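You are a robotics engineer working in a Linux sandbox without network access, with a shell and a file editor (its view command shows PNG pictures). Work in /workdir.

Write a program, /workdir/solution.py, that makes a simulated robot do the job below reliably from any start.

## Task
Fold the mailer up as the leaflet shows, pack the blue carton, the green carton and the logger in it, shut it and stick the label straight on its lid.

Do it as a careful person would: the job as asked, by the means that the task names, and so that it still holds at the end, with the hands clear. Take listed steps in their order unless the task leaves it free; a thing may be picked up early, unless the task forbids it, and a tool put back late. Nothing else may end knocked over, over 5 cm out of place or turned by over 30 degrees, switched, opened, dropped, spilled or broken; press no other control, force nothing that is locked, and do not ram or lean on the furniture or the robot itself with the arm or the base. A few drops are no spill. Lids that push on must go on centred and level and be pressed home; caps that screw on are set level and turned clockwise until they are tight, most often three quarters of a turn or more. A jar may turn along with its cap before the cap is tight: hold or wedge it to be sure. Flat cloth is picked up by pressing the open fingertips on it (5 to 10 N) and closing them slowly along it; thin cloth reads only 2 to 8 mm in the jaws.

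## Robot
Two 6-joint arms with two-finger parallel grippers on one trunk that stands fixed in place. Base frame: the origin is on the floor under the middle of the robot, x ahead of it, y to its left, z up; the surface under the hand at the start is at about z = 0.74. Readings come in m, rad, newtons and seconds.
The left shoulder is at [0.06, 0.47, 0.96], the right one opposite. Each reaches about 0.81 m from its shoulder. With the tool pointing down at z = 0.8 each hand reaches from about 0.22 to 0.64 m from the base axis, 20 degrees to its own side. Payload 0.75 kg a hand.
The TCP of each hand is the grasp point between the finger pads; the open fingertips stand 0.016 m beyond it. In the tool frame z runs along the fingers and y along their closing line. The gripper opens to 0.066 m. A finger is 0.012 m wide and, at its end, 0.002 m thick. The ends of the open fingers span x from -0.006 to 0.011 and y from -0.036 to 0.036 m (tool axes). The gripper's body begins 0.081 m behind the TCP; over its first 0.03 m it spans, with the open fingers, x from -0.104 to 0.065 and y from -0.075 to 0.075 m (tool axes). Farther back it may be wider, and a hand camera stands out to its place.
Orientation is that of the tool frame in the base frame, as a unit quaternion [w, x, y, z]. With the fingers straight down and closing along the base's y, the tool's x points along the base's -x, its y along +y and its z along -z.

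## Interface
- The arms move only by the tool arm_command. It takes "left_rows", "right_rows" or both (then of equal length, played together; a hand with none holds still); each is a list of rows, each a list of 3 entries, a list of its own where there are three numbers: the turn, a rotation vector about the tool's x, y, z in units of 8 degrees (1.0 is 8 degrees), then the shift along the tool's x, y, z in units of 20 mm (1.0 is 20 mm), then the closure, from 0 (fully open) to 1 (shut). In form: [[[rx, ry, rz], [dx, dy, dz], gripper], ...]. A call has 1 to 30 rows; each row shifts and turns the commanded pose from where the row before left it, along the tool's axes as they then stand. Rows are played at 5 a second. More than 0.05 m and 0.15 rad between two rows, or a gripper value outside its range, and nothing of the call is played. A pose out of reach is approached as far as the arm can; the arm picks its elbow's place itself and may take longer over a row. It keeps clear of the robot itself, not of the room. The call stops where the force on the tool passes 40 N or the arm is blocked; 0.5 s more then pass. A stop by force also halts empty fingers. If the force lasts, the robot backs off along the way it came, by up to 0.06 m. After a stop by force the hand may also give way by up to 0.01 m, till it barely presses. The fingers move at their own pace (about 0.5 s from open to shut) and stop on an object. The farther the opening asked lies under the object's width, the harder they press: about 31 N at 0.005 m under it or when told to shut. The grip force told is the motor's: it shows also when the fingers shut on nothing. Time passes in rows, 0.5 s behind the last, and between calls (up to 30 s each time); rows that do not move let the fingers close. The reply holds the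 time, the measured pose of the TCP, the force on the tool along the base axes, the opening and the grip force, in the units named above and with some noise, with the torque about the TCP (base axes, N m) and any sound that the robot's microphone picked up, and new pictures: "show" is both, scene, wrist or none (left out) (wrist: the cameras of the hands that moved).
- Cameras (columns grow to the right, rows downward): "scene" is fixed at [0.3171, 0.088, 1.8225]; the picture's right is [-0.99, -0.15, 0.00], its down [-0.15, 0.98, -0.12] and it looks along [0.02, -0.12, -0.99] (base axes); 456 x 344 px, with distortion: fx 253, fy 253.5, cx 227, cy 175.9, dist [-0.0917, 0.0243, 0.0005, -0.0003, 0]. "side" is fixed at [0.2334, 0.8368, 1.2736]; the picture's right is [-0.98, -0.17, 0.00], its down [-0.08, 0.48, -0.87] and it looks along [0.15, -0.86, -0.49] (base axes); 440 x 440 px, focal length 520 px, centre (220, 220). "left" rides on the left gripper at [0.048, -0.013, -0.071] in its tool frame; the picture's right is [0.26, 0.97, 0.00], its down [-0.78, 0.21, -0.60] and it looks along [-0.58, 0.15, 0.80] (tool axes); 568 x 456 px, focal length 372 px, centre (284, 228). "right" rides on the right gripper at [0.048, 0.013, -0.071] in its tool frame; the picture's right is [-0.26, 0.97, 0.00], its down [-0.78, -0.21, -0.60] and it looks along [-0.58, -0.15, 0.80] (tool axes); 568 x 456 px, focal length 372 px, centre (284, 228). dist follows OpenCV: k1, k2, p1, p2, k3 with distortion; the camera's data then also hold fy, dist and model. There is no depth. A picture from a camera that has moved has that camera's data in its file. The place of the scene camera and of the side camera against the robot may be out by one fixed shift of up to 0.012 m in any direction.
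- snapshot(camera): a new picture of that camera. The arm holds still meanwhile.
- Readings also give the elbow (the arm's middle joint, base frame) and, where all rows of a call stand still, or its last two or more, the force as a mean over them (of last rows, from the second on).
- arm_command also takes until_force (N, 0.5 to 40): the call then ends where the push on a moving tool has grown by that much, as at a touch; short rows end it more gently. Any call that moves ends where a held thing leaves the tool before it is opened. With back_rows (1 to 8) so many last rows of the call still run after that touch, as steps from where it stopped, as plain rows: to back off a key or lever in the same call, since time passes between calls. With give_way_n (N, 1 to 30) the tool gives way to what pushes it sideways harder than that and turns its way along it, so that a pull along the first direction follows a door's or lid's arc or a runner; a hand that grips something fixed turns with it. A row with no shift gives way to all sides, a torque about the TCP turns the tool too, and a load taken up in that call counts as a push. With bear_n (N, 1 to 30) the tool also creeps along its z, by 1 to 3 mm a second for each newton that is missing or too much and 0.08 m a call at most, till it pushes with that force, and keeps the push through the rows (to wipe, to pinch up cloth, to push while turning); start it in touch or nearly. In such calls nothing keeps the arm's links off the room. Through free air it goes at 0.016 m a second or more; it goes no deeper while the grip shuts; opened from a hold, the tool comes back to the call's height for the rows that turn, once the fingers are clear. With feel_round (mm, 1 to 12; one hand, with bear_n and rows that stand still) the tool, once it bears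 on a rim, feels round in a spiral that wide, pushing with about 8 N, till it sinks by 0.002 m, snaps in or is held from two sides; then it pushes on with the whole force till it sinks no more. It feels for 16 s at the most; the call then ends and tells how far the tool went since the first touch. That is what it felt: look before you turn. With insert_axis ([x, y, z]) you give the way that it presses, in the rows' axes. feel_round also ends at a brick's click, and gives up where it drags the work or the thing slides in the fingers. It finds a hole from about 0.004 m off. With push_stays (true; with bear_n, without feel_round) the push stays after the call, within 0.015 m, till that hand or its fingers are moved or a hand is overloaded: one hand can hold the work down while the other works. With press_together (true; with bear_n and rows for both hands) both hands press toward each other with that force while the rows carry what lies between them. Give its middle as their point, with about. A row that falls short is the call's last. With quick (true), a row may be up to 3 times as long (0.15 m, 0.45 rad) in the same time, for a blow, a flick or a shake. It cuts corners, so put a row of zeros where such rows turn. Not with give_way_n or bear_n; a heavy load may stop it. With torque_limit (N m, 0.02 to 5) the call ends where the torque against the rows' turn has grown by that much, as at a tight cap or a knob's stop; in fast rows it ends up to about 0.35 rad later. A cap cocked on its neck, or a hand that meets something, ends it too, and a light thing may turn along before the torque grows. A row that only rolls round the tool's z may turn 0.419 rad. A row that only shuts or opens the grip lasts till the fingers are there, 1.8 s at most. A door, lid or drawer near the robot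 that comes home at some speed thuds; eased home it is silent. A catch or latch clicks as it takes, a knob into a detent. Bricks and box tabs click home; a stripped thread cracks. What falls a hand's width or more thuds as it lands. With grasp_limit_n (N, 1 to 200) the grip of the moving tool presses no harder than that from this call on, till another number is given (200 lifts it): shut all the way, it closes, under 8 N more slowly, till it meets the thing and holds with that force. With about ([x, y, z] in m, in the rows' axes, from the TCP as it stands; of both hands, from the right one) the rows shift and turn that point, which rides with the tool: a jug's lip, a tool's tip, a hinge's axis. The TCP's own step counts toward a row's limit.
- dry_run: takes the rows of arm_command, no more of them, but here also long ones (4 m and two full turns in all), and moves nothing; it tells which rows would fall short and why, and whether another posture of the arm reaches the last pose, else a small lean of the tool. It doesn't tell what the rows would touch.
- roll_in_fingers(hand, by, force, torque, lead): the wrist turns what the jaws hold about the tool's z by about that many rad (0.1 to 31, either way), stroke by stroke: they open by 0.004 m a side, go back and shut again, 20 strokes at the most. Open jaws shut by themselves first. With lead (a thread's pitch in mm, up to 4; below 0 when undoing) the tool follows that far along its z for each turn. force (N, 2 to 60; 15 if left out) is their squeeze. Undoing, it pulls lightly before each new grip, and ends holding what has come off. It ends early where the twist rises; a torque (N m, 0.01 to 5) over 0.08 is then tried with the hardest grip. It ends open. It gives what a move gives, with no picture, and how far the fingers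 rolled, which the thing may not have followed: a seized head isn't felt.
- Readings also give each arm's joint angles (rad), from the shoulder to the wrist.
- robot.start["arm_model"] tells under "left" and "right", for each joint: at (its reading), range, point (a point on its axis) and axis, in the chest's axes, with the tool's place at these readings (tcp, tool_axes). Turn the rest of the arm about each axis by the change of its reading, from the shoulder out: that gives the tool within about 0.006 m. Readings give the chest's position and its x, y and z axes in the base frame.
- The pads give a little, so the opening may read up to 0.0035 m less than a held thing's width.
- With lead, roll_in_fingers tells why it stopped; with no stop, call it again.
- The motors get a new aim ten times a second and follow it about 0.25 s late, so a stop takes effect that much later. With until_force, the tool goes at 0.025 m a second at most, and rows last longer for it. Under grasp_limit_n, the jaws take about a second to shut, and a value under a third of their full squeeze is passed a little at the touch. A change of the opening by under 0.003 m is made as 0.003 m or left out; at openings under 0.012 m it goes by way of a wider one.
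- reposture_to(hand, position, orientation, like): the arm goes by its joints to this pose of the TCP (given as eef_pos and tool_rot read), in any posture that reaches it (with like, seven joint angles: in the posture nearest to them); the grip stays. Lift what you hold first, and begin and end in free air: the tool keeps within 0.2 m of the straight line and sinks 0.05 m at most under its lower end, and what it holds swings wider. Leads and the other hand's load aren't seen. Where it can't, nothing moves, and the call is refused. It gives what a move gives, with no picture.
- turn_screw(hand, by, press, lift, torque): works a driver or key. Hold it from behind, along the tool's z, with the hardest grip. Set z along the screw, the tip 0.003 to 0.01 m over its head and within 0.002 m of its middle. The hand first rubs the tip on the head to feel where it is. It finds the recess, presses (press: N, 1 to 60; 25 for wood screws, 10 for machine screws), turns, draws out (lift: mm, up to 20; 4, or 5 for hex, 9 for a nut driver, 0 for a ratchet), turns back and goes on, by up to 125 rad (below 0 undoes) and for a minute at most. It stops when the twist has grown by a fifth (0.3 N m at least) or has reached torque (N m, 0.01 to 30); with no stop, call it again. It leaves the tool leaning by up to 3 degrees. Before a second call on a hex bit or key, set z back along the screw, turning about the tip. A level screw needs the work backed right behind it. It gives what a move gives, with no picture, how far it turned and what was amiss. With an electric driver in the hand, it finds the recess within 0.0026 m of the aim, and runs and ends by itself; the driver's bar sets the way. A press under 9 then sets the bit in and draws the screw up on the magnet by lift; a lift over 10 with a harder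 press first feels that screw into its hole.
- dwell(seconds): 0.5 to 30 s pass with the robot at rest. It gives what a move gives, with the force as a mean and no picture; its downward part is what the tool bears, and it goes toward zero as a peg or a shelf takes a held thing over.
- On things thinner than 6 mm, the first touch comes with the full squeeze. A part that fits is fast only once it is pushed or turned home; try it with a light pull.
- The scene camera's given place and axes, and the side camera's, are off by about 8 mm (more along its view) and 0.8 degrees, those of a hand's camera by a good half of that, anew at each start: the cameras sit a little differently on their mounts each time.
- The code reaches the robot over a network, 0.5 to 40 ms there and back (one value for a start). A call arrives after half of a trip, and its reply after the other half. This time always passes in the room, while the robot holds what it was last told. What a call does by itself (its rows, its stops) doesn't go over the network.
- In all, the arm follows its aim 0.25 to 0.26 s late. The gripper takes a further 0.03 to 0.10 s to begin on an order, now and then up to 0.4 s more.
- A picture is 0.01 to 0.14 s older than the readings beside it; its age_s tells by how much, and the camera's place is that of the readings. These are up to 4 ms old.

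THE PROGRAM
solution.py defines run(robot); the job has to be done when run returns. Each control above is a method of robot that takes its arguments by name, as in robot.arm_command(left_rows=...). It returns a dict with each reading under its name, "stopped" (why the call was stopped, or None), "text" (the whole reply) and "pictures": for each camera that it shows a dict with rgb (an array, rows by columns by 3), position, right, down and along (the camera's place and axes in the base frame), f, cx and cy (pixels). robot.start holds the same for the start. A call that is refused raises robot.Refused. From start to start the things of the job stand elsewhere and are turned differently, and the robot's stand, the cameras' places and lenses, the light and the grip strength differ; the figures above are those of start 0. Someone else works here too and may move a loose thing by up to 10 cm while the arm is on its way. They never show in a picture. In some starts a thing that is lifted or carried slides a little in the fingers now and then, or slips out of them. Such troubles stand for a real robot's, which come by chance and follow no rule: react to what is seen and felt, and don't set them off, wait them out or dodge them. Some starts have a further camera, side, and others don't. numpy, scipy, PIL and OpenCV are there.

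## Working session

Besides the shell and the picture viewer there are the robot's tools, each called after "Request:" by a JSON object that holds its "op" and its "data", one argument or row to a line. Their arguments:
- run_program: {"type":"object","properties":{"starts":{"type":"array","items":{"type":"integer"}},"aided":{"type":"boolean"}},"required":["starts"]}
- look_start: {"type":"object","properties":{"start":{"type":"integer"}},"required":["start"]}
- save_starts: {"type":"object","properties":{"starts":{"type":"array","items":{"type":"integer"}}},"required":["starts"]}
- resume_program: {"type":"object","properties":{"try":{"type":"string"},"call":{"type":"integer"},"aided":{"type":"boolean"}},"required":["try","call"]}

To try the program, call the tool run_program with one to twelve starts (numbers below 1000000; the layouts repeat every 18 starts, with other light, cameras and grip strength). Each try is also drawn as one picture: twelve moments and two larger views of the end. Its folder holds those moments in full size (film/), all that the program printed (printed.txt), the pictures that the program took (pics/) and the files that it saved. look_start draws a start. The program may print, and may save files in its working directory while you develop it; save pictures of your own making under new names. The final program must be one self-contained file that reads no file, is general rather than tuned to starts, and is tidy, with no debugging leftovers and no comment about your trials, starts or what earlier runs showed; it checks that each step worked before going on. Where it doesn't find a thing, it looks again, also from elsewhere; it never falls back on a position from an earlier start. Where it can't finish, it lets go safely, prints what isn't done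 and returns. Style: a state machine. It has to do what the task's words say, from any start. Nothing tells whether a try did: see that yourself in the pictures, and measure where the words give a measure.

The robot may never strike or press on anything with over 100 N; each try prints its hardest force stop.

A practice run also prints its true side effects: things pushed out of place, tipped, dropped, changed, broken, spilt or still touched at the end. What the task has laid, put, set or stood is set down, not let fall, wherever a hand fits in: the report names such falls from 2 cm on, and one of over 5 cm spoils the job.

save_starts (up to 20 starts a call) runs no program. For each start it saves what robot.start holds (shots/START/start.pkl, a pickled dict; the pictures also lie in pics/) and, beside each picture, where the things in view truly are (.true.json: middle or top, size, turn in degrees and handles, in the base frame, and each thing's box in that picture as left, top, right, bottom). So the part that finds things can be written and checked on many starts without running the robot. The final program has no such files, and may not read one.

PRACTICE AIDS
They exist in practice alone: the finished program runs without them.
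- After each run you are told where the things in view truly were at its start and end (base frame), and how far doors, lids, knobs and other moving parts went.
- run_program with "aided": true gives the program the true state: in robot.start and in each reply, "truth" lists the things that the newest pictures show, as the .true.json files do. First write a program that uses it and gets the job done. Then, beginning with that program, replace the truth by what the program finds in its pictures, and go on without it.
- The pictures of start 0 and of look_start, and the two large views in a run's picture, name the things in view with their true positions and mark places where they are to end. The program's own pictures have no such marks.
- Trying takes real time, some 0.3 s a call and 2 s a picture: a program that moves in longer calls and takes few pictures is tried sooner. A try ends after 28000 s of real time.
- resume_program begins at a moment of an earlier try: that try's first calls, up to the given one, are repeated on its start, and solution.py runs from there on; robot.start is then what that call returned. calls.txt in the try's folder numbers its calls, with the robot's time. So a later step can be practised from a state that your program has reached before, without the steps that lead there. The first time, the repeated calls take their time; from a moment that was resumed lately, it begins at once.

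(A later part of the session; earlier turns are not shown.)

View /workdir/v/a.png

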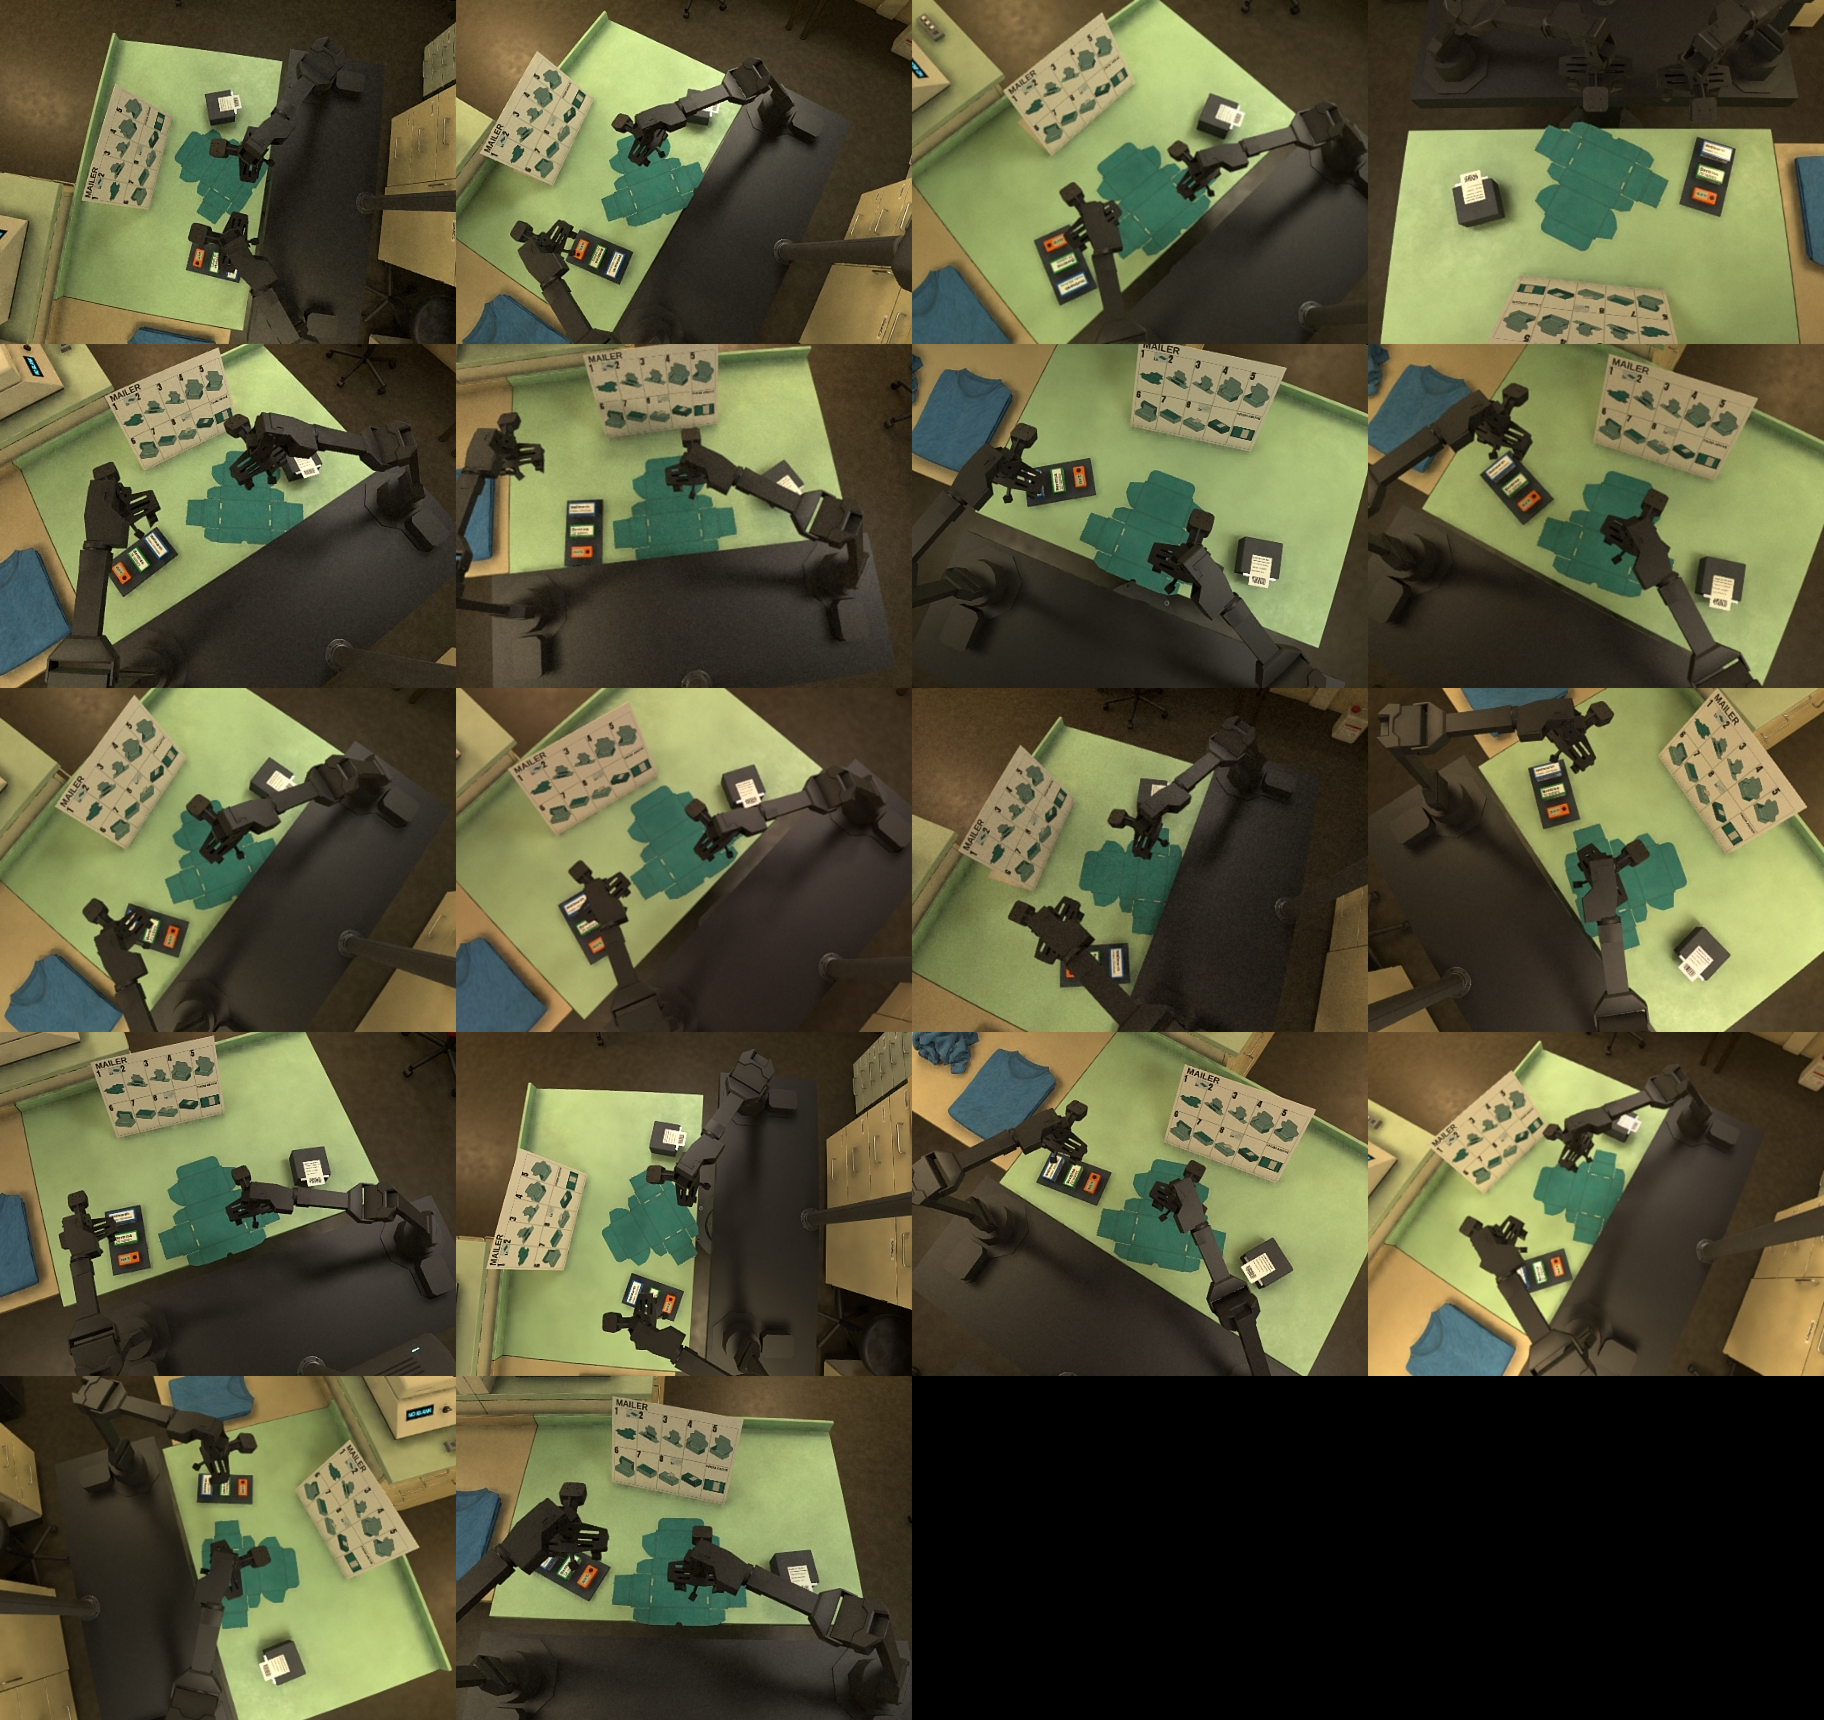

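```bash
cd /workdir; mkdir -p dev; cat > solution.py <<'EOF'
import numpy as np, pickle
from scipy.spatial.transform import Rotation as Rot
def q2R(q): return Rot.from_quat([q[1],q[2],q[3],q[0]]).as_matrix()
DOWN=np.diag([-1.,1,-1])
def run(robot):
    st=robot.start
    for t in st.get('truth',[]) if isinstance(st.get('truth'),list) else [st.get('truth')]: print(t)
    cmd={h:[np.array(st[h+'_eef_pos']),q2R(st[h+'_tool_rot'])] for h in('left','right')}
    def go(h,p,R,g=0,show='none',**kw):
        p0,R0=cmd[h]; p=np.array(p,float)
        rv=Rot.from_matrix(R0.T@R).as_rotvec()
        n=int(max(np.linalg.norm(p-p0)/0.03,np.linalg.norm(rv)/0.12))+1
        rows=[];Rc=R0
        for i in range(n):
            rows.append([list(rv/n/np.radians(8)),list(Rc.T@(p-p0)/n/0.02),g]); Rc=Rc@Rot.from_rotvec(rv/n).as_matrix()
        r=robot.arm_command(**{h+'_rows':rows},show=show,**kw)
        cmd[h]=[p,R]
        print(h,'cmd',p,'got',r[h+'_eef_pos'],'err',np.round((np.array(r[h+'_eef_pos'])-p)*1000,1),np.round(np.degrees(Rot.from_matrix(q2R(r[h+'_tool_rot'])@R.T).as_rotvec()),2),r[h+'_wrist_force'],r['stopped'],r['time_s'])
        return r
    Ry=lambda a:Rot.from_euler('y',a,degrees=True).as_matrix()
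    Rz=lambda a:Rot.from_euler('z',a,degrees=True).as_matrix()
    r=go('left',[0.3,0.4,1.05],DOWN)
    print(r['text']); print(list(r))
    go('right',[0.45,-0.02,1.08],Ry(-10)@DOWN,show='wrist')
    go('right',[0.55,0.08,1.08],Ry(-5)@DOWN,show='wrist')
    go('right',[0.55,-0.02,1.08],Ry(-5)@DOWN,show='wrist')
    go('right',[0.55,-0.1,1.08],Ry(-5)@DOWN,show='wrist')
    go('right',[0.55,-0.0,1.0],Ry(-5)@DOWN,show='wrist')
    go('right',[0.55,0.1,1.0],Ry(-5)@DOWN,show='wrist')
    go('right',[0.3,-0.05,1.1],Ry(30)@DOWN,show='wrist')
    go('right',[0.3,-0.05,1.0],Ry(30)@DOWN,show='wrist')
    for i in range(3): go('right',[0.3,-0.05,1.0],Ry(30)@DOWN)
    r=go('right',[0.25,-0.35,1.05],DOWN,show='both')
    print(r['text']); print(r.get('truth'))
EOF
```

```text
(no output)
```

Request:
{"op": "run_program", "data": {
  "starts": [0],
  "aided": true
}}

```text
start 0: the program ran to its end; ended at 19 s after 13 calls; force stops 0; side effects: none; picture: runs/002_start0/film.png
truly, at the start (base frame, m): mailer middle [0.334, -0.028, 0.741], turned -114.0 degrees; blue carton middle [0.273, 0.338, 0.763], turned 86.0 degrees; mailer inside top [0.338, -0.03, 0.743], turned -114.0 degrees; green carton middle [0.348, 0.332, 0.758], turned 86.0 degrees; logger middle [0.419, 0.327, 0.757], turned 86.0 degrees; label middle [0.395, -0.325, 0.815], turned -70.0 degrees; mailer front wall middle [0.26, 0.005, 0.741], turned to 0.0 degrees (shut 90.0, open 0.0); mailer right outer wall middle [0.283, -0.141, 0.741], turned to -0.0 degrees (shut 90.0, open 0.0); mailer right front ear middle [0.213, -0.102, 0.741], turned to -0.0 degrees (shut 90.0, open 0.0); mailer right wall top middle [0.271, -0.169, 0.741], turned to 0.0 degrees (shut 90.0,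 open 0.0); mailer back wall middle [0.408, -0.062, 0.741], turned to -0.0 degrees (shut 90.0, open 0.0); mailer left front ear middle [0.308, 0.11, 0.741], turned to -0.0 degrees (shut 90.0, open 0.0); mailer right back ear middle [0.36, -0.167, 0.741], turned to 0.0 degrees (shut 90.0, open 0.0); mailer right inner wall middle [0.258, -0.197, 0.741], turned to 0.0 degrees (shut 90.0, open 0.0); mailer left inner wall middle [0.409, 0.14, 0.741], turned to 0.0 degrees (shut 90.0, open 0.0); mailer left wall top middle [0.397, 0.112, 0.741], turned to 0.0 degrees (shut 90.0, open 0.0)
truly, at the end (base frame, m): mailer middle [0.334, -0.028, 0.741], turned -114.0 degrees; blue carton middle [0.273, 0.338, 0.763], turned 86.0 degrees; mailer inside top [0.338, -0.03, 0.743], turned -114.0 degrees; green carton middle [0.348, 0.332, 0.758], turned 86.0 degrees; logger middle [0.419, 0.327, 0.757], turned 86.0 degrees; label middle [0.395, -0.325, 0.815], turned -70.0 degrees; sample board middle [0.348, 0.332, 0.744], turned 86.0 degrees; mailer left inner wall middle [0.409, 0.14, 0.741], turned to 0.0 degrees (shut 90.0, open 0.0); mailer left front ear middle [0.308, 0.11, 0.741], turned to -0.0 degrees (shut 90.0, open 0.0); mailer left wall top middle [0.397, 0.112, 0.741], turned to 0.0 degrees (shut 90.0, open 0.0); mailer left outer wall middle [0.384, 0.084, 0.741], turned to -0.0 degrees (shut 90.0, open 0.0)
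truly, parts that move: mailer front wall turns from 90 (shut) to 0 (open) degrees: 0 at the start, 0 to 0 on the way, 0 at the end; mailer right outer wall turns from 90 (shut) to 0 (open) degrees: -0 at the start, -0 to -0 on the way, -0 at the end; mailer right front ear turns from 90 (shut) to 0 (open) degrees: -0 at the start, -0 to -0 on the way, -0 at the end; mailer right wall top turns from 90 (shut) to 0 (open) degrees: 0 at the start, 0 to 0 on the way, 0 at the end; mailer back wall turns from 90 (shut) to 0 (open) degrees: -0 at the start, -0 to -0 on the way, -0 at the end; mailer left front ear turns from 90 (shut) to 0 (open) degrees: -0 at the start, -0 to -0 on the way, -0 at the end; mailer right back ear turns from 90 (shut) to 0 (open) degrees: 0 at the start, 0 to 0 on the way, 0 at the end; mailer right inner wall turns from 90 (shut) to 0 (open) degrees: 0 at the start, 0 to 0 on the way, 0 at the end
_gripper_force: 0.1
left_joint angles: [0.278, -0.361, 0.0, 1.983, 0.009, 1.527, 0.279]
left_elbow: [0.0109, 0.484, 1.262]
right_eef_pos: [0.0578, -0.4612, 1.0413]
right_tool_rot: [-0.009, -0.001, 1.0, 0.003]
right_wrist_force: [-0.6, 1.7, -1.2]
right_moment: [0.2, 0.02, 0.04]
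right_gripper_width: 0.066
right_gripper_force: 0.0
right_joint angles: [1.389, -1.237, 0.0, 2.372, 0.021, 2.005, 1.396]
right_elbow: [0.012, -0.7299, 1.114]
right hand out of reach, approached as far as the arm can: row 11 (row 11: the arm can't take that pose from this posture; short by 0.003 m and 0.0 rad)
right joints allow a turn about the tool's z of: [1.745, -4.887]
chest position: [-0.0001, 0.0001, 0.96]
chest axes: [[1.0, 0.0, 0.0], [0.0, 1.0, 0.0], [0.0, 0.0, 1.0]]
[{'name': 'mailer', 'centre': [0.334, -0.028, 0.741], 'size': [0.191, 0.108, 0.003], 'yaw': -114.0, 'tilt': 0, 'foot_top_z': [0.74, 0.743]}, {'name': 'blue carton', 'centre': [0.273, 0.338, 0.763], 'size': [0.092, 0.044, 0.03], 'yaw': 86.0, 'tilt': 0, 'foot_top_z': [0.748, 0.778]}, {'name': 'mailer inside', 'top': [0.338, -0.03, 0.743], 'size': [0.147, 0.081], 'yaw': -114.0}, {'name': 'green carton', 'centre': [0.348, 0.332, 0.758], 'size': [0.082, 0.04, 0.02], 'yaw': 86.0, 'tilt': 0, 'foot_top_z': [0.748, 0.768]}, {'name': 'logger', 'centre': [0.419, 0.327, 0.757], 'size': [0.07, 0.036, 0.018], 'yaw': 86.0, 'tilt': 0, 'foot_top_z': [0.748, 0.766]}, {'name': 'label', 'centre': [0.395, -0.325, 0.815], 'size': [0.06, 0.09, 0.0], 'yaw': -70.0, 'tilt': 0, 'foot_top_z': [0.814, 0.816]}, {'name': 'sample board', 'centre': [0.348, 0.332, 0.744], 'size': [0.13, 0.23, 0.008], 'yaw': 86.0, 'tilt': 0, 'foot_top_z': [0.74, 0.748]}, {'name': 'mailer left inner wall', 'centre': [0.409, 0.14, 0.741], 'handles': [[0.417, 0.158, 0.741]], 'moves': 'turns', 'axis': [0.91, -0.41, 0.0], 'pivot': [0.398, 0.115, 0.741], 'now': 0.0, 'shut_open': [90.0, 0.0]}, {'name': 'mailer left front ear', 'centre': [0.308, 0.11, 0.741], 'handles': [[0.319, 0.125, 0.741]], 'moves': 'turns', 'axis': [0.91, -0.41, 0.0], 'pivot': [0.297, 0.09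, 0.741], 'now': -0.0, 'shut_open': [90.0, 0.0]}, {'name': 'mailer left wall top', 'centre': [0.397, 0.112, 0.741], 'moves': 'turns', 'axis': [0.91, -0.41, 0.0], 'pivot': [0.396, 0.109, 0.741], 'now': 0.0, 'shut_open': [90.0, 0.0]}, {'name': 'mailer left outer wall', 'centre': [0.384, 0.084, 0.741], 'moves': 'turns', 'axis': [0.91, -0.41, 0.0], 'pivot': [0.373, 0.059, 0.741], 'now': -0.0, 'shut_open': [90.0, 0.0]}]
```

```bash
cd /workdir; ls runs/002_start0 runs/002_start0/*/; cut -c1-260 runs/002_start0/printed.txt | sed -n 17,65p; cat runs/002_start0/calls.txt | cut -c1-200
```

```text
runs/002_start0:
calls.txt
film
film.png
pics
printed.txt
solution.py

runs/002_start0/film/:
00_0s.png
01_0s.png
02_6s.png
03_6s.png
04_6s.png
05_12s.png
06_12s.png
07_19s.png
08_19s.png
09_19s.png
10_19s.png
11_19s.png

runs/002_start0/pics/:
000_left.json
000_left.png
000_right.json
000_right.png
000_scene.json
000_scene.png
000_side.json
000_side.png
002_right.json
002_right.png
003_right.json
003_right.png
004_right.json
004_right.png
006_right.json
006_right.png
007_right.json
007_right.png
008_right.json
008_right.png
009_right.json
009_right.png
011_right.json
011_right.png
015_right.json
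015_right.png
015_scene.json
015_scene.png
left cmd [0.3  0.4  1.05] got [0.2988, 0.3999, 1.0478] err [-1.2 -0.1 -2.2] [-0.34  0.46  0.11] [6.3, -2.5, 4.0] None 2.1
time_s: 2.1
left_eef_pos: [0.2988, 0.3999, 1.0478]
left_tool_rot: [-0.004, -0.001, 1.0, -0.003]
left_wrist_force: [6.3, -2.5, 4.0]
left_moment: [0.1, 0.2, 0.0]
left_gripper_width: 0.066
left_gripper_force: 0.1
left_joint angles: [0.279, -0.36, 0.0, 1.977, 0.009, 1.531, 0.281]
left_elbow: [0.012, 0.4839, 1.2621]
right_eef_pos: [0.2838, -0.0484, 1.062]
right_tool_rot: [-0.004, -0.003, 1.0, -0.008]
right_wrist_force: [-4.1, -6.0, -3.7]
right_moment: [0.16, -0.18, -0.04]
right_gripper_width: 0.066
right_gripper_force: 0.1
right_joint angles: [1.082, 0.461, 0.0, 0.911, 0.002, 1.787, 1.077]
right_elbow: [0.148, -0.3049, 1.2021]
left joints allow a turn about the tool's z of: [3.316, -2.793]
chest position: [-0.0001, 0.0001, 0.96]
chest axes: [[1.0, 0.0, 0.0], [0.0, 1.0, 0.0], [0.0, 0.0, 1.0]]
['stopped', 'text', 'time_s', 'left_eef_pos', 'left_tool_rot', 'left_wrist_force', 'left_moment', 'left_gripper_width', 'left_gripper_force', 'left_joint angles', 'left_elbow', 'right_eef_pos', 'right_tool_rot', 'right_wrist_force', 'right_moment', 'right_grip
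right cmd [ 0.45 -0.02  1.08] got [0.3587, -0.0365, 1.0705] err [-91.3 -16.5  -9.5] [-0.45  5.99 -0.15] [-3.5, -5.3, -1.3] None 3.5
right cmd [0.55 0.08 1.08] got [0.3593, -0.0359, 1.0723] err [-190.7 -115.9   -7.7] [-0.11  0.64 -0.12] [-1.1, -2.0, 0.2] None 4.2
right cmd [ 0.55 -0.02  1.08] got [0.3616, -0.1351, 1.0648] err [-188.4 -115.1  -15.2] [-1.03  1.33 -0.16] [8.1, 9.9, 4.4] None 5.6
right cmd [ 0.55 -0.1   1.08] got [0.3592, -0.2153, 1.0671] err [-190.8 -115.3  -12.9] [-0.69  1.33 -0.03] [6.2, 7.0, 4.4] None 6.7
right cmd [ 0.55 -0.    1.  ] got [0.3537, -0.1204, 0.9912] err [-196.3 -120.4   -8.8] [-0.46  1.1   0.09] [-6.1, -6.6, -1.4] None 8.2
right cmd [0.55 0.1  1.  ] got [0.3557, -0.0198, 0.9902] err [-194.3 -119.8   -9.8] [-0.24  0.76  0.22] [-7.4, -13.1, -3.7] None 9.6
right cmd [ 0.3  -0.05  1.1 ] got [0.1132, -0.1643, 1.0909] err [-186.8 -114.3   -9.1] [-0.39  0.27 -0.13] [3.4, 6.7, 1.3] None 12.3
right cmd [ 0.3  -0.05  1.  ] got [0.1088, -0.1657, 0.9971] err [-191.2 -115.7   -2.9] [ 0.27  0.27 -0.31] [1.3, -0.9, 2.7] None 13.6
right cmd [ 0.3  -0.05  1.  ] got [0.1088, -0.1658, 0.9967] err [-191.2 -115.8   -3.3] [ 0.27  0.27 -0.31] [0.8, 0.0, 3.0] None 14.3
right cmd [ 0.3  -0.05  1.  ] got [0.1086, -0.1658, 0.9966] err [-191.4 -115.8   -3.4] [ 0.27  0.27 -0.31] [1.5, -0.4, 3.7] None 15.0
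right cmd [ 0.3  -0.05  1.  ] got [0.1086, -0.1658, 0.9965] err [-191.4 -115.8   -3.5] [ 0.27  0.27 -0.31] [1.0, 0.5, 2.6] None 15.7
right cmd [ 0.25 -0.35  1.05] got [0.0578, -0.4612, 1.0413] err [-192.2 -111.2   -8.7] [0.34 1.03 0.11] [-0.6, 1.7, -1.2] None 18.6
time_s: 18.6
left_eef_pos: [0.2979, 0.4002, 1.047]
left_tool_rot: [-0.004, -0.001, 1.0, -0.003]
left_wrist_force: [2.9, -0.8, 1.4]
left_moment: [0.07, 0.09, -0.02]
left_gripper_width: 0.066
left_gripper_force: 0.1
left_joint angles: [0.278, -0.361, 0.0, 1.983, 0.009, 1.527, 0.279]
left_elbow: [0.0109, 0.484, 1.262]
right_eef_pos: [0.0578, -0.4612, 1.0413]
right_tool_rot: [-0.009, -0.001, 1.0, 0.003]
right_wrist_force: [-0.6, 1.7, -1.2]
right_moment: [0.2, 0.02, 0.04]
right_gripper_width: 0.066
right_gripper_force: 0.0
1 2.1 s arm_command
2 3.5 s arm_command
3 4.2 s arm_command
4 5.6 s arm_command
5 6.7 s arm_command
6 8.2 s arm_command
7 9.6 s arm_command
8 12.3 s arm_command
9 13.6 s arm_command
10 14.3 s arm_command
11 15.0 s arm_command
12 15.7 s arm_command
13 18.6 s arm_command
```

```bash
cd /workdir; cat > dev/base.py <<'EOF'
import numpy as np, cv2
from scipy.spatial.transform import Rotation as Rot
HANDS=('left','right')
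def q2R(q): return Rot.from_quat([q[1],q[2],q[3],q[0]]).as_matrix()
def unit(v): v=np.asarray(v,float); return v/np.linalg.norm(v)
def rv2R(v): return cv2.Rodrigues(np.asarray(v,float))[0]
def R2rv(R): return Rot.from_matrix(R).as_rotvec()
def rot(ax,deg): return rv2R(unit(ax)*np.radians(deg))
X,Y,Z=np.eye(3)
DOWN=np.diag([-1.,1,-1])
def frame(z,y):
    z=unit(z); y=np.asarray(y,float); y=unit(y-z*(y@z)); return np.column_stack([np.cross(y,z),y,z])
class Kin:
    def __init__(s,start,h):
        m=start['arm_model'][h]; c=np.array(start['chest position'])
        s.idx=[0,1,3,4,5,6]
        s.at=np.array(m['at'])[s.idx]; s.rng=np.array(m['range'])[s.idx]
        s.pt=np.array(m['point'])[s.idx]+c; s.ax=np.array([unit(m['axis'][i]) for i in s.idx])
        s.tcp=np.array(m['tcp'])+c; s.R=Rot.from_matrix(np.array(m['tool_axes']).T).as_matrix()
    def fk(s,q):
        R=np.eye(3);t=np.zeros(3);P=[];A=[]
        for i in range(6):
            P.append(R@s.pt[i]+t);A.append(R@s.ax[i])
            r=rv2R(s.ax[i]*(q[i]-s.at[i])); t=t+R@(s.pt[i]-r@s.pt[i]); R=R@r
        return R@s.tcp+t,R@s.R,np.array(P),np.array(A)
    def jac(s,q):
        p,R,P,A=s.fk(q); return np.vstack([np.cross(A,p-P).T,A.T])
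    def ik(s,p,R,q):
        q=np.array(q,float)
        for it in range(60):
            p0,R0,P,A=s.fk(q); e=np.r_[p-p0,0.2*R2rv(R@R0.T)]
            if np.linalg.norm(e)<1e-4: break
            J=np.vstack([np.cross(A,p0-P).T,0.2*A.T])
            dq=J.T@np.linalg.solve(J@J.T+1e-5*np.eye(6),e); dq*=min(1,0.3/np.abs(dq).max())
            q=np.clip(q+dq,s.rng[:,0],s.rng[:,1])
        return q,np.linalg.norm(e)
EOF
cat > dev/t1.py <<'EOF'
import sys; sys.path.insert(0,'dev')
from base import *
import pickle
st=pickle.load(open('shots/0/start.pkl','rb'))
K=Kin(st,'right')
print(K.fk(np.array([1.389, -1.237, 2.372, 0.021, 2.005, 1.396]))[:2])
P=K.pt
print(np.linalg.norm(P[2]-P[1]),np.linalg.norm(P[4]-P[2]),np.linalg.norm(K.tcp-P[4]))
for tilt in (0,20,40,60):
  print('tilt',tilt)
  for x in (0.2,0.3,0.4,0.5,0.6):
    s=''
    for y in np.arange(-0.3,0.31,0.05):
        R=rot(X,tilt)@DOWN
        q,e=K.ik(np.array([x,y,0.76]),R,K.at); s+=' %5.2f'%q[2] if e<1e-3 else '     -'
    print(x,s)
EOF
python3 dev/t1.py
```

```text
(array([ 0.05771993, -0.46098074,  1.04141327]), array([[-9.99842454e-01, -9.38236199e-04, -1.77253180e-02],
       [-1.02472123e-03,  9.99987613e-01,  4.87072845e-03],
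       [ 1.77205285e-02,  4.88812460e-03, -9.99831030e-01]]))
0.3058717868650196 0.30005474500497403 0.19972668825172085
tilt 0
0.2   2.59  2.45  2.29  2.11  1.91  1.70  1.45  1.15  0.70     -     -     -     -
0.3   2.32  2.20  2.06  1.89  1.71  1.49  1.22  0.86     -     -     -     -     -
0.4   1.98  1.87  1.74  1.58  1.38  1.13  0.78     -     -     -     -     -     -
0.5   1.55  1.44  1.30  1.11  0.84     -     -     -     -     -     -     -     -
0.6   0.92  0.74     -     -     -     -     -     -     -     -     -     -     -
tilt 20
0.2   2.76  2.64  2.50  2.35  2.17  1.99  1.78  1.55  1.27  0.89     -     -     -
0.3   2.45  2.36  2.25  2.11  1.96  1.78  1.57  1.33  1.01     -     -     -     -
0.4   2.08  2.01  1.91  1.79  1.64  1.46  1.23  0.93     -     -     -     -     -
0.5   1.65  1.58  1.48  1.35  1.18  0.95  0.56     -     -     -     -     -     -
0.6   1.06  0.97  0.82  0.56     -     -     -     -     -     -     -     -     -
tilt 40
0.2   2.82  2.76  2.65  2.52  2.36  2.20  2.01  1.81  1.58  1.32  0.97     -     -
0.3   2.49  2.45  2.37  2.26  2.13  1.98  1.80  1.60  1.37  1.07     -     -     -
0.4   2.12  2.08  2.02  1.92  1.81  1.66  1.48  1.27  0.98     -     -     -     -
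0.5   1.69  1.65  1.59  1.50  1.37  1.21  0.99     -     -     -     -     -     -
0.6   1.11  1.06  0.97  0.84     -     -     -     -     -     -     -     -     -
tilt 60
0.2   2.76  2.74  2.67  2.57  2.44  2.30  2.13  1.95  1.75  1.51  1.23     -     -
0.3   2.45  2.43  2.38  2.31  2.20  2.07  1.92  1.74  1.54  1.29  0.97     -     -
0.4   2.09  2.07  2.03  1.96  1.87  1.75  1.60  1.42  1.19  0.88     -     -     -
0.5   1.66  1.64  1.60  1.54  1.44  1.31  1.13  0.89     -     -     -     -     -
0.6   1.07  1.05  1.00  0.90     -     -     -     -     -     -     -     -     -
```

```bash
cd /workdir; cat > dev/mot.py <<'EOF'
import pickle
class Bot:
    """dev motion wrapper"""
    def __init__(s,robot):
        s.rb=robot; s.r=robot.start; st=robot.start
        s.cmd={h:[np.array(st[h+'_eef_pos']),q2R(st[h+'_tool_rot'])] for h in HANDS}
        s.g={h:0. if st[h+'_gripper_width']>0.06 else 1. for h in HANDS}
        s.log=[]; s.n=0; s.truth={}; s.note(st)
    def note(s,r):
        s.r=r if 'left_eef_pos' in r else s.r
        for t in r.get('truth') or []: s.truth[t['name']]=t
        if r.get('pictures'):
            s.log.append(r); pickle.dump(s.log,open('log.pkl','wb'))
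    def pose(s,h): return np.array(s.r[h+'_eef_pos']),q2R(s.r[h+'_tool_rot'])
    def go(s,h,p,R=None,g=None,show='none',step=0.03,rstep=0.12,hold=0,**kw):
        return s.path({h:[(p,R,g)]},show,step,rstep,hold,**kw)
    def path(s,W,show='none',step=0.03,rstep=0.12,hold=0,**kw):
        rows={h:[] for h in W}; N=max(len(w) for w in W.values())
        cur={h:list(s.cmd[h]) for h in W}
        for k in range(N):
            seg={};n=1
            for h,w in W.items():
                p,R,g=w[min(k,len(w)-1)]; p0,R0=cur[h]
                p=p0 if p is None else np.array(p,float); R=R0 if R is None else R
                if g is not None: s.g[h]=g
                rv=R2rv(R0.T@R); seg[h]=(p,R,rv)
                n=max(n,int(np.ceil(max(np.linalg.norm(p-p0)/step,np.linalg.norm(rv)/rstep))))
            for h,(p,R,rv) in seg.items():
                p0,Rc=cur[h]
                for i in range(n):
                    rows[h].append([list(rv/n/np.radians(8)),list(Rc.T@(p-p0)/n/0.02),s.g[h]]); Rc=Rc@rv2R(rv/n)
                cur[h]=[p,R]
        for h in W: rows[h]+=[[[0,0,0],[0,0,0],s.g[h]]]*hold
        L=len(next(iter(rows.values())))
        for i in range(0,L,30):
            r=s.rb.arm_command(**{h+'_rows':rows[h][i:i+30] for h in W},show=show if i+30>=L else 'none',**kw)
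            s.note(r); s.n+=1
            short=[l for l in r['text'].split('\n') if ': [' not in l and not l.startswith(('time_s','left_gr','right_gr'))]
            if short: print('   ',short)
            if r['stopped']: break
        for h in W:
            p,R=cur[h]; pm,Rm=s.pose(h)
            print(s.n,h[0],'got',pm,'err',np.round((pm-p)*1000,1),np.round(np.degrees(R2rv(Rm@R.T)),1),'F',r[h+'_wrist_force'],'w',r[h+'_gripper_width'],r['stopped'] or '',r['time_s'])
            s.cmd[h]=[p,R] if not (r['stopped'] or 'out of reach' in r['text']) else [pm,Rm]
        return r
    def snap(s,*cams):
        for c in cams:
            r=s.rb.snapshot(camera=c); s.note(r)
        return r
    def angles(s): print('   ',{k[7:]:v['now'] for k,v in s.truth.items() if 'now' in v},s.truth['mailer']['centre'],s.truth['mailer']['yaw'],s.truth['mailer']['tilt'])
EOF
cat > dev/e1.py <<'EOF'
def run(robot):
    b=Bot(robot)
    b.go('left',[0.25,0.45,1.05],DOWN)
    for p,t,yaw in [([0.48,-0.12,1.05],-15,20),([0.55,-0.1,1.02],-15,10),([0.55,-0.06,0.95],-25,25),([0.52,-0.02,0.98],-30,35)]:
        b.go('right',p,rot(Z,yaw)@rot(Y,t)@DOWN,show='wrist')
    b.go('right',[0.33,-0.1,1.08],rot(X,10)@rot(Y,25)@DOWN,show='wrist')
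    b.go('right',[0.3,-0.1,0.95],rot(X,10)@rot(Y,25)@DOWN,show='wrist')
    b.go('right',[0.3,-0.18,0.87],rot(X,10)@rot(Y,25)@DOWN,show='wrist')
    b.go('right',[0.42,-0.12,0.9],rot(X,10)@rot(Y,25)@DOWN,show='wrist')
    b.go('right',[0.33,-0.33,0.9],DOWN,show='wrist')
    b.go('right',[0.25,-0.4,1.05],DOWN)
    for p,t,yaw in [([0.48,0.12,1.05],-15,-20),([0.55,0.1,1.02],-15,-10),([0.55,0.06,0.95],-25,-25),([0.52,0.02,0.98],-30,-35)]:
        b.go('left',p,rot(Z,yaw)@rot(Y,t)@DOWN,show='wrist')
    b.go('left',[0.33,0.1,1.05],rot(X,-10)@rot(Y,25)@DOWN,show='wrist')
    b.go('left',[0.35,0.12,0.88],rot(X,-10)@rot(Y,25)@DOWN,show='wrist')
    b.go('left',[0.25,0.45,1.05],DOWN)
    r=b.snap('scene','side')
    print(list(r))
EOF
cat > mk.sh <<'EOF'
#!/bin/sh
cd /workdir/dev; cat "$@" > ../solution.py
EOF
chmod +x mk.sh; ./mk.sh base.py mot.py e1.py
```

```text
(no output)
```

Request:
{"op": "run_program", "data": {
  "starts": [5],
  "aided": true
}}

```text
start 5: the program ran to its end; ended at 33 s after 20 calls; force stops 0; side effects: none; picture: runs/003_start5/film.png
truly, at the start (base frame, m): mailer middle [0.283, 0.015, 0.741], turned -90.0 degrees; blue carton middle [0.377, 0.322, 0.763], turned -94.0 degrees; mailer inside top [0.287, 0.015, 0.743], turned -90.0 degrees; green carton middle [0.303, 0.328, 0.758], turned -94.0 degrees; logger middle [0.231, 0.334, 0.757], turned -94.0 degrees; label middle [0.35, -0.379, 0.815], turned -61.0 degrees; mailer right back ear middle [0.363, -0.101, 0.741], turned to 0.0 degrees (shut 90.0, open 0.0); mailer back wall middle [0.364, 0.015, 0.741], turned to -0.0 degrees (shut 90.0, open 0.0); mailer right outer wall middle [0.283, -0.109, 0.741], turned to -0.0 degrees (shut 90.0, open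 0.0); mailer right lid wing middle [0.445, -0.089, 0.741], turned to 0.0 degrees (shut 90.0, open 0.0); mailer right wall top middle [0.283, -0.14, 0.741], turned to 0.0 degrees (shut 90.0, open 0.0); mailer lid middle [0.444, 0.016, 0.741], turned to -0.0 degrees (shut 90.0, open 0.0); mailer right inner wall middle [0.284, -0.17, 0.741], turned to 0.0 degrees (shut 90.0, open 0.0); mailer right front ear middle [0.203, -0.102, 0.741], turned to -0.0 degrees (shut 90.0, open 0.0); mailer front wall middle [0.201, 0.014, 0.741], turned to 0.0 degrees (shut 90.0, open 0.0); sample board middle [0.303, 0.328, 0.744], turned -94.0 degrees
truly, at the end (base frame, m): mailer middle [0.283, 0.015, 0.741], turned -90.0 degrees; blue carton middle [0.377, 0.322, 0.763], turned -94.0 degrees; mailer inside top [0.287, 0.015, 0.743], turned -90.0 degrees; green carton middle [0.303, 0.328, 0.758], turned -94.0 degrees; logger middle [0.231, 0.334, 0.757], turned -94.0 degrees; label middle [0.35, -0.379, 0.815], turned -61.0 degrees; label feeder middle [0.383, -0.361, 0.777], turned -61.0 degrees; sample board middle [0.303, 0.328, 0.744], turned -94.0 degrees; mailer right inner wall middle [0.284, -0.17, 0.741], turned to 0.0 degrees (shut 90.0, open 0.0); mailer left inner wall middle [0.282, 0.199, 0.741], turned to 0.0 degrees (shut 90.0, open 0.0); mailer right wall top middle [0.283, -0.14, 0.741], turned to 0.0 degrees (shut 90.0, open 0.0); mailer left wall top middle [0.282, 0.169, 0.741], turned to 0.0 degrees (shut 90.0, open 0.0); mailer right outer wall middle [0.283, -0.109, 0.741], turned to -0.0 degrees (shut 90.0, open 0.0); mailer right front ear middle [0.203, -0.102, 0.741], turned to -0.0 degrees (shut 90.0, open 0.0); mailer left outer wall middle [0.282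, 0.138, 0.741], turned to -0.0 degrees (shut 90.0, open 0.0); mailer right back ear middle [0.363, -0.101, 0.741], turned to 0.0 degrees (shut 90.0, open 0.0)
truly, parts that move: mailer right back ear turns from 90 (shut) to 0 (open) degrees: 0 at the start, 0 to 0 on the way, 0 at the end; mailer back wall turns from 90 (shut) to 0 (open) degrees: -0 at the start, -0 to -0 on the way, -0 at the end; mailer right outer wall turns from 90 (shut) to 0 (open) degrees: -0 at the start, -0 to -0 on the way, -0 at the end; mailer right lid wing turns from 90 (shut) to 0 (open) degrees: 0 at the start, 0 to 0 on the way, 0 at the end; mailer right wall top turns from 90 (shut) to 0 (open) degrees: 0 at the start, 0 to 0 on the way, 0 at the end; mailer lid turns from 90 (shut) to 0 (open) degrees: -0 at the start, -0 to -0 on the way, -0 at the end; mailer right inner wall turns from 90 (shut) to 0 (open) degrees: 0 at the start, 0 to 0 on the way, 0 at the end; mailer right front ear turns from 90 (shut) to 0 (open) degrees: -0 at the start, -0 to -0 on the way, -0 at the end
1 l got [0.2517 0.4499 1.0497] err [ 1.7 -0.1 -0.3] [ 0.  -0.6 -0.2] F [5.5, -1.0, 2.9] w 0.0659  2.1
2 r got [ 0.4779 -0.1206  1.0411] err [-2.1 -0.6 -8.9] [-0.4  1.3 -0.4] F [-1.0, -1.0, -3.5] w 0.0659  3.9
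    ['right hand out of reach, approached as far as the arm can: row 3 (row 3: the arm is stretched; short by 0.026 m and 0.052 rad)']
3 r got [ 0.5251 -0.1058  1.0328] err [-24.9  -5.8  12.8] [0.5 0.5 3.5] F [-3.2, -2.1, 1.0] w 0.0659  5.1
4 r got [ 0.5519 -0.0616  0.9374] err [  1.9  -1.6 -12.6] [-0.6  0.9 -0.4] F [12.3, 11.1, 1.1] w 0.0659  6.5
5 r got [ 0.5206 -0.0205  0.9624] err [  0.6  -0.5 -17.6] [-1.4  0.9 -0.1] F [14.3, 15.1, 1.5] w 0.0659  7.4
6 r got [ 0.3329 -0.0978  1.0684] err [  2.9   2.2 -11.6] [-0.6 -0.1  0. ] F [10.9, 11.3, 3.4] w 0.0659  9.9
7 r got [ 0.3018 -0.1016  0.9429] err [ 1.8 -1.6 -7.1] [-0.6 -0.1 -0.2] F [7.4, 7.7, 0.2] w 0.0659  11.5
8 r got [ 0.3016 -0.1816  0.8637] err [ 1.6 -1.6 -6.3] [-0.4  0.2 -0.1] F [7.0, 6.3, -2.8] w 0.0659  12.8
9 r got [ 0.4193 -0.1235  0.8999] err [-0.7 -3.5 -0.1] [ 0.1 -0.4 -0. ] F [-9.7, -6.8, -0.1] w 0.0659  14.4
10 r got [ 0.3304 -0.3294  0.8963] err [ 0.4  0.6 -3.7] [0.3 0.3 0. ] F [6.3, 2.8, -0.4] w 0.0659  16.6
11 r got [ 0.2491 -0.4032  1.042 ] err [-0.9 -3.2 -8. ] [ 0.3  0.2 -0.1] F [0.2, 0.3, -3.9] w 0.0659  18.5
12 l got [0.4793 0.1216 1.0496] err [-0.7  1.6 -0.4] [ 0.1 -0.1  0.4] F [-12.0, 10.5, -5.2] w 0.0659  21.9
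    ['left hand out of reach, approached as far as the arm can: row 3 (row 3: the arm is stretched; short by 0.026 m and 0.052 rad)']
13 l got [0.5272 0.1067 1.0297] err [-22.8   6.7   9.7] [ 0.4 -0.3 -3.1] F [-6.9, 6.0, -1.9] w 0.0659  23.1
14 l got [0.5509 0.0614 0.9456] err [ 0.9  1.4 -4.4] [0.6 0.8 0.2] F [9.2, -7.4, 2.7] w 0.0659  24.5
15 l got [0.5191 0.0193 0.9634] err [ -0.9  -0.7 -16.6] [ 1.2  1.1 -0.1] F [15.5, -16.6, 1.2] w 0.0659  25.4
16 l got [0.3325 0.0996 1.0428] err [ 2.5 -0.4 -7.2] [ 0.9  0.4 -0.1] F [0.7, -0.8, -3.5] w 0.0659  28.2
17 l got [0.3522 0.1208 0.8862] err [2.2 0.8 6.2] [-0.3 -0.3  0.1] F [0.9, -0.2, 2.9] w 0.0659  30.0
18 l got [0.2514 0.4483 1.0487] err [ 1.4 -1.7 -1.3] [-0.6  0.1 -0.1] F [5.4, -0.5, 2.1] w 0.0659  33.1
['stopped', 'text', 'taken', 'truth', 'pictures']
```

```bash
cd /workdir; cat > dev/mont.py <<'EOF'
import sys,glob,os
from PIL import Image,ImageDraw
def mont(files,out='/workdir/v/a.png',cols=3,scale=1.0,flip=True):
    ims=[]
    for f in files:
        im=Image.open(f).convert('RGB')
        if flip and ('left' in os.path.basename(f) or 'right' in os.path.basename(f)): im=im.rotate(180)
        w=int(568*scale); im=im.resize((w,int(im.height*w/im.width)),Image.LANCZOS) if im.width/im.height>1.1 else im.resize((int(456*scale),int(456*scale)),Image.LANCZOS)
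        ImageDraw.Draw(im).text((3,3),os.path.basename(f)[:-4],fill=(255,255,0)); ims.append(im)
    w=max(i.width for i in ims);h=max(i.height for i in ims)
    W=Image.new('RGB',(w*cols,h*((len(ims)+cols-1)//cols)))
    for k,im in enumerate(ims): W.paste(im,((k%cols)*w,(k//cols)*h))
    W.save(out)
if __name__=='__main__':
    a=sys.argv[1:]; cols=int(a[0]); sc=float(a[1]); mont(a[2:],cols=cols,scale=sc)
EOF
ls runs/003_start5/pics/*.png; python3 dev/mont.py 3 1.0 $(ls runs/003_start5/pics/*.png | grep -v 000_ | head -15 | sed -n '1,2p;4,9p;10,11p;14,15p')
```

```text
runs/003_start5/pics/000_left.png
runs/003_start5/pics/000_right.png
runs/003_start5/pics/000_scene.png
runs/003_start5/pics/000_side.png
runs/003_start5/pics/002_right.png
runs/003_start5/pics/003_right.png
runs/003_start5/pics/005_right.png
runs/003_start5/pics/006_right.png
runs/003_start5/pics/007_right.png
runs/003_start5/pics/008_right.png
runs/003_start5/pics/010_right.png
runs/003_start5/pics/011_right.png
runs/003_start5/pics/012_right.png
runs/003_start5/pics/015_left.png
runs/003_start5/pics/017_left.png
runs/003_start5/pics/018_left.png
runs/003_start5/pics/019_left.png
runs/003_start5/pics/020_left.png
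runs/003_start5/pics/022_left.png
runs/003_start5/pics/024_scene.png
runs/003_start5/pics/025_side.png
```

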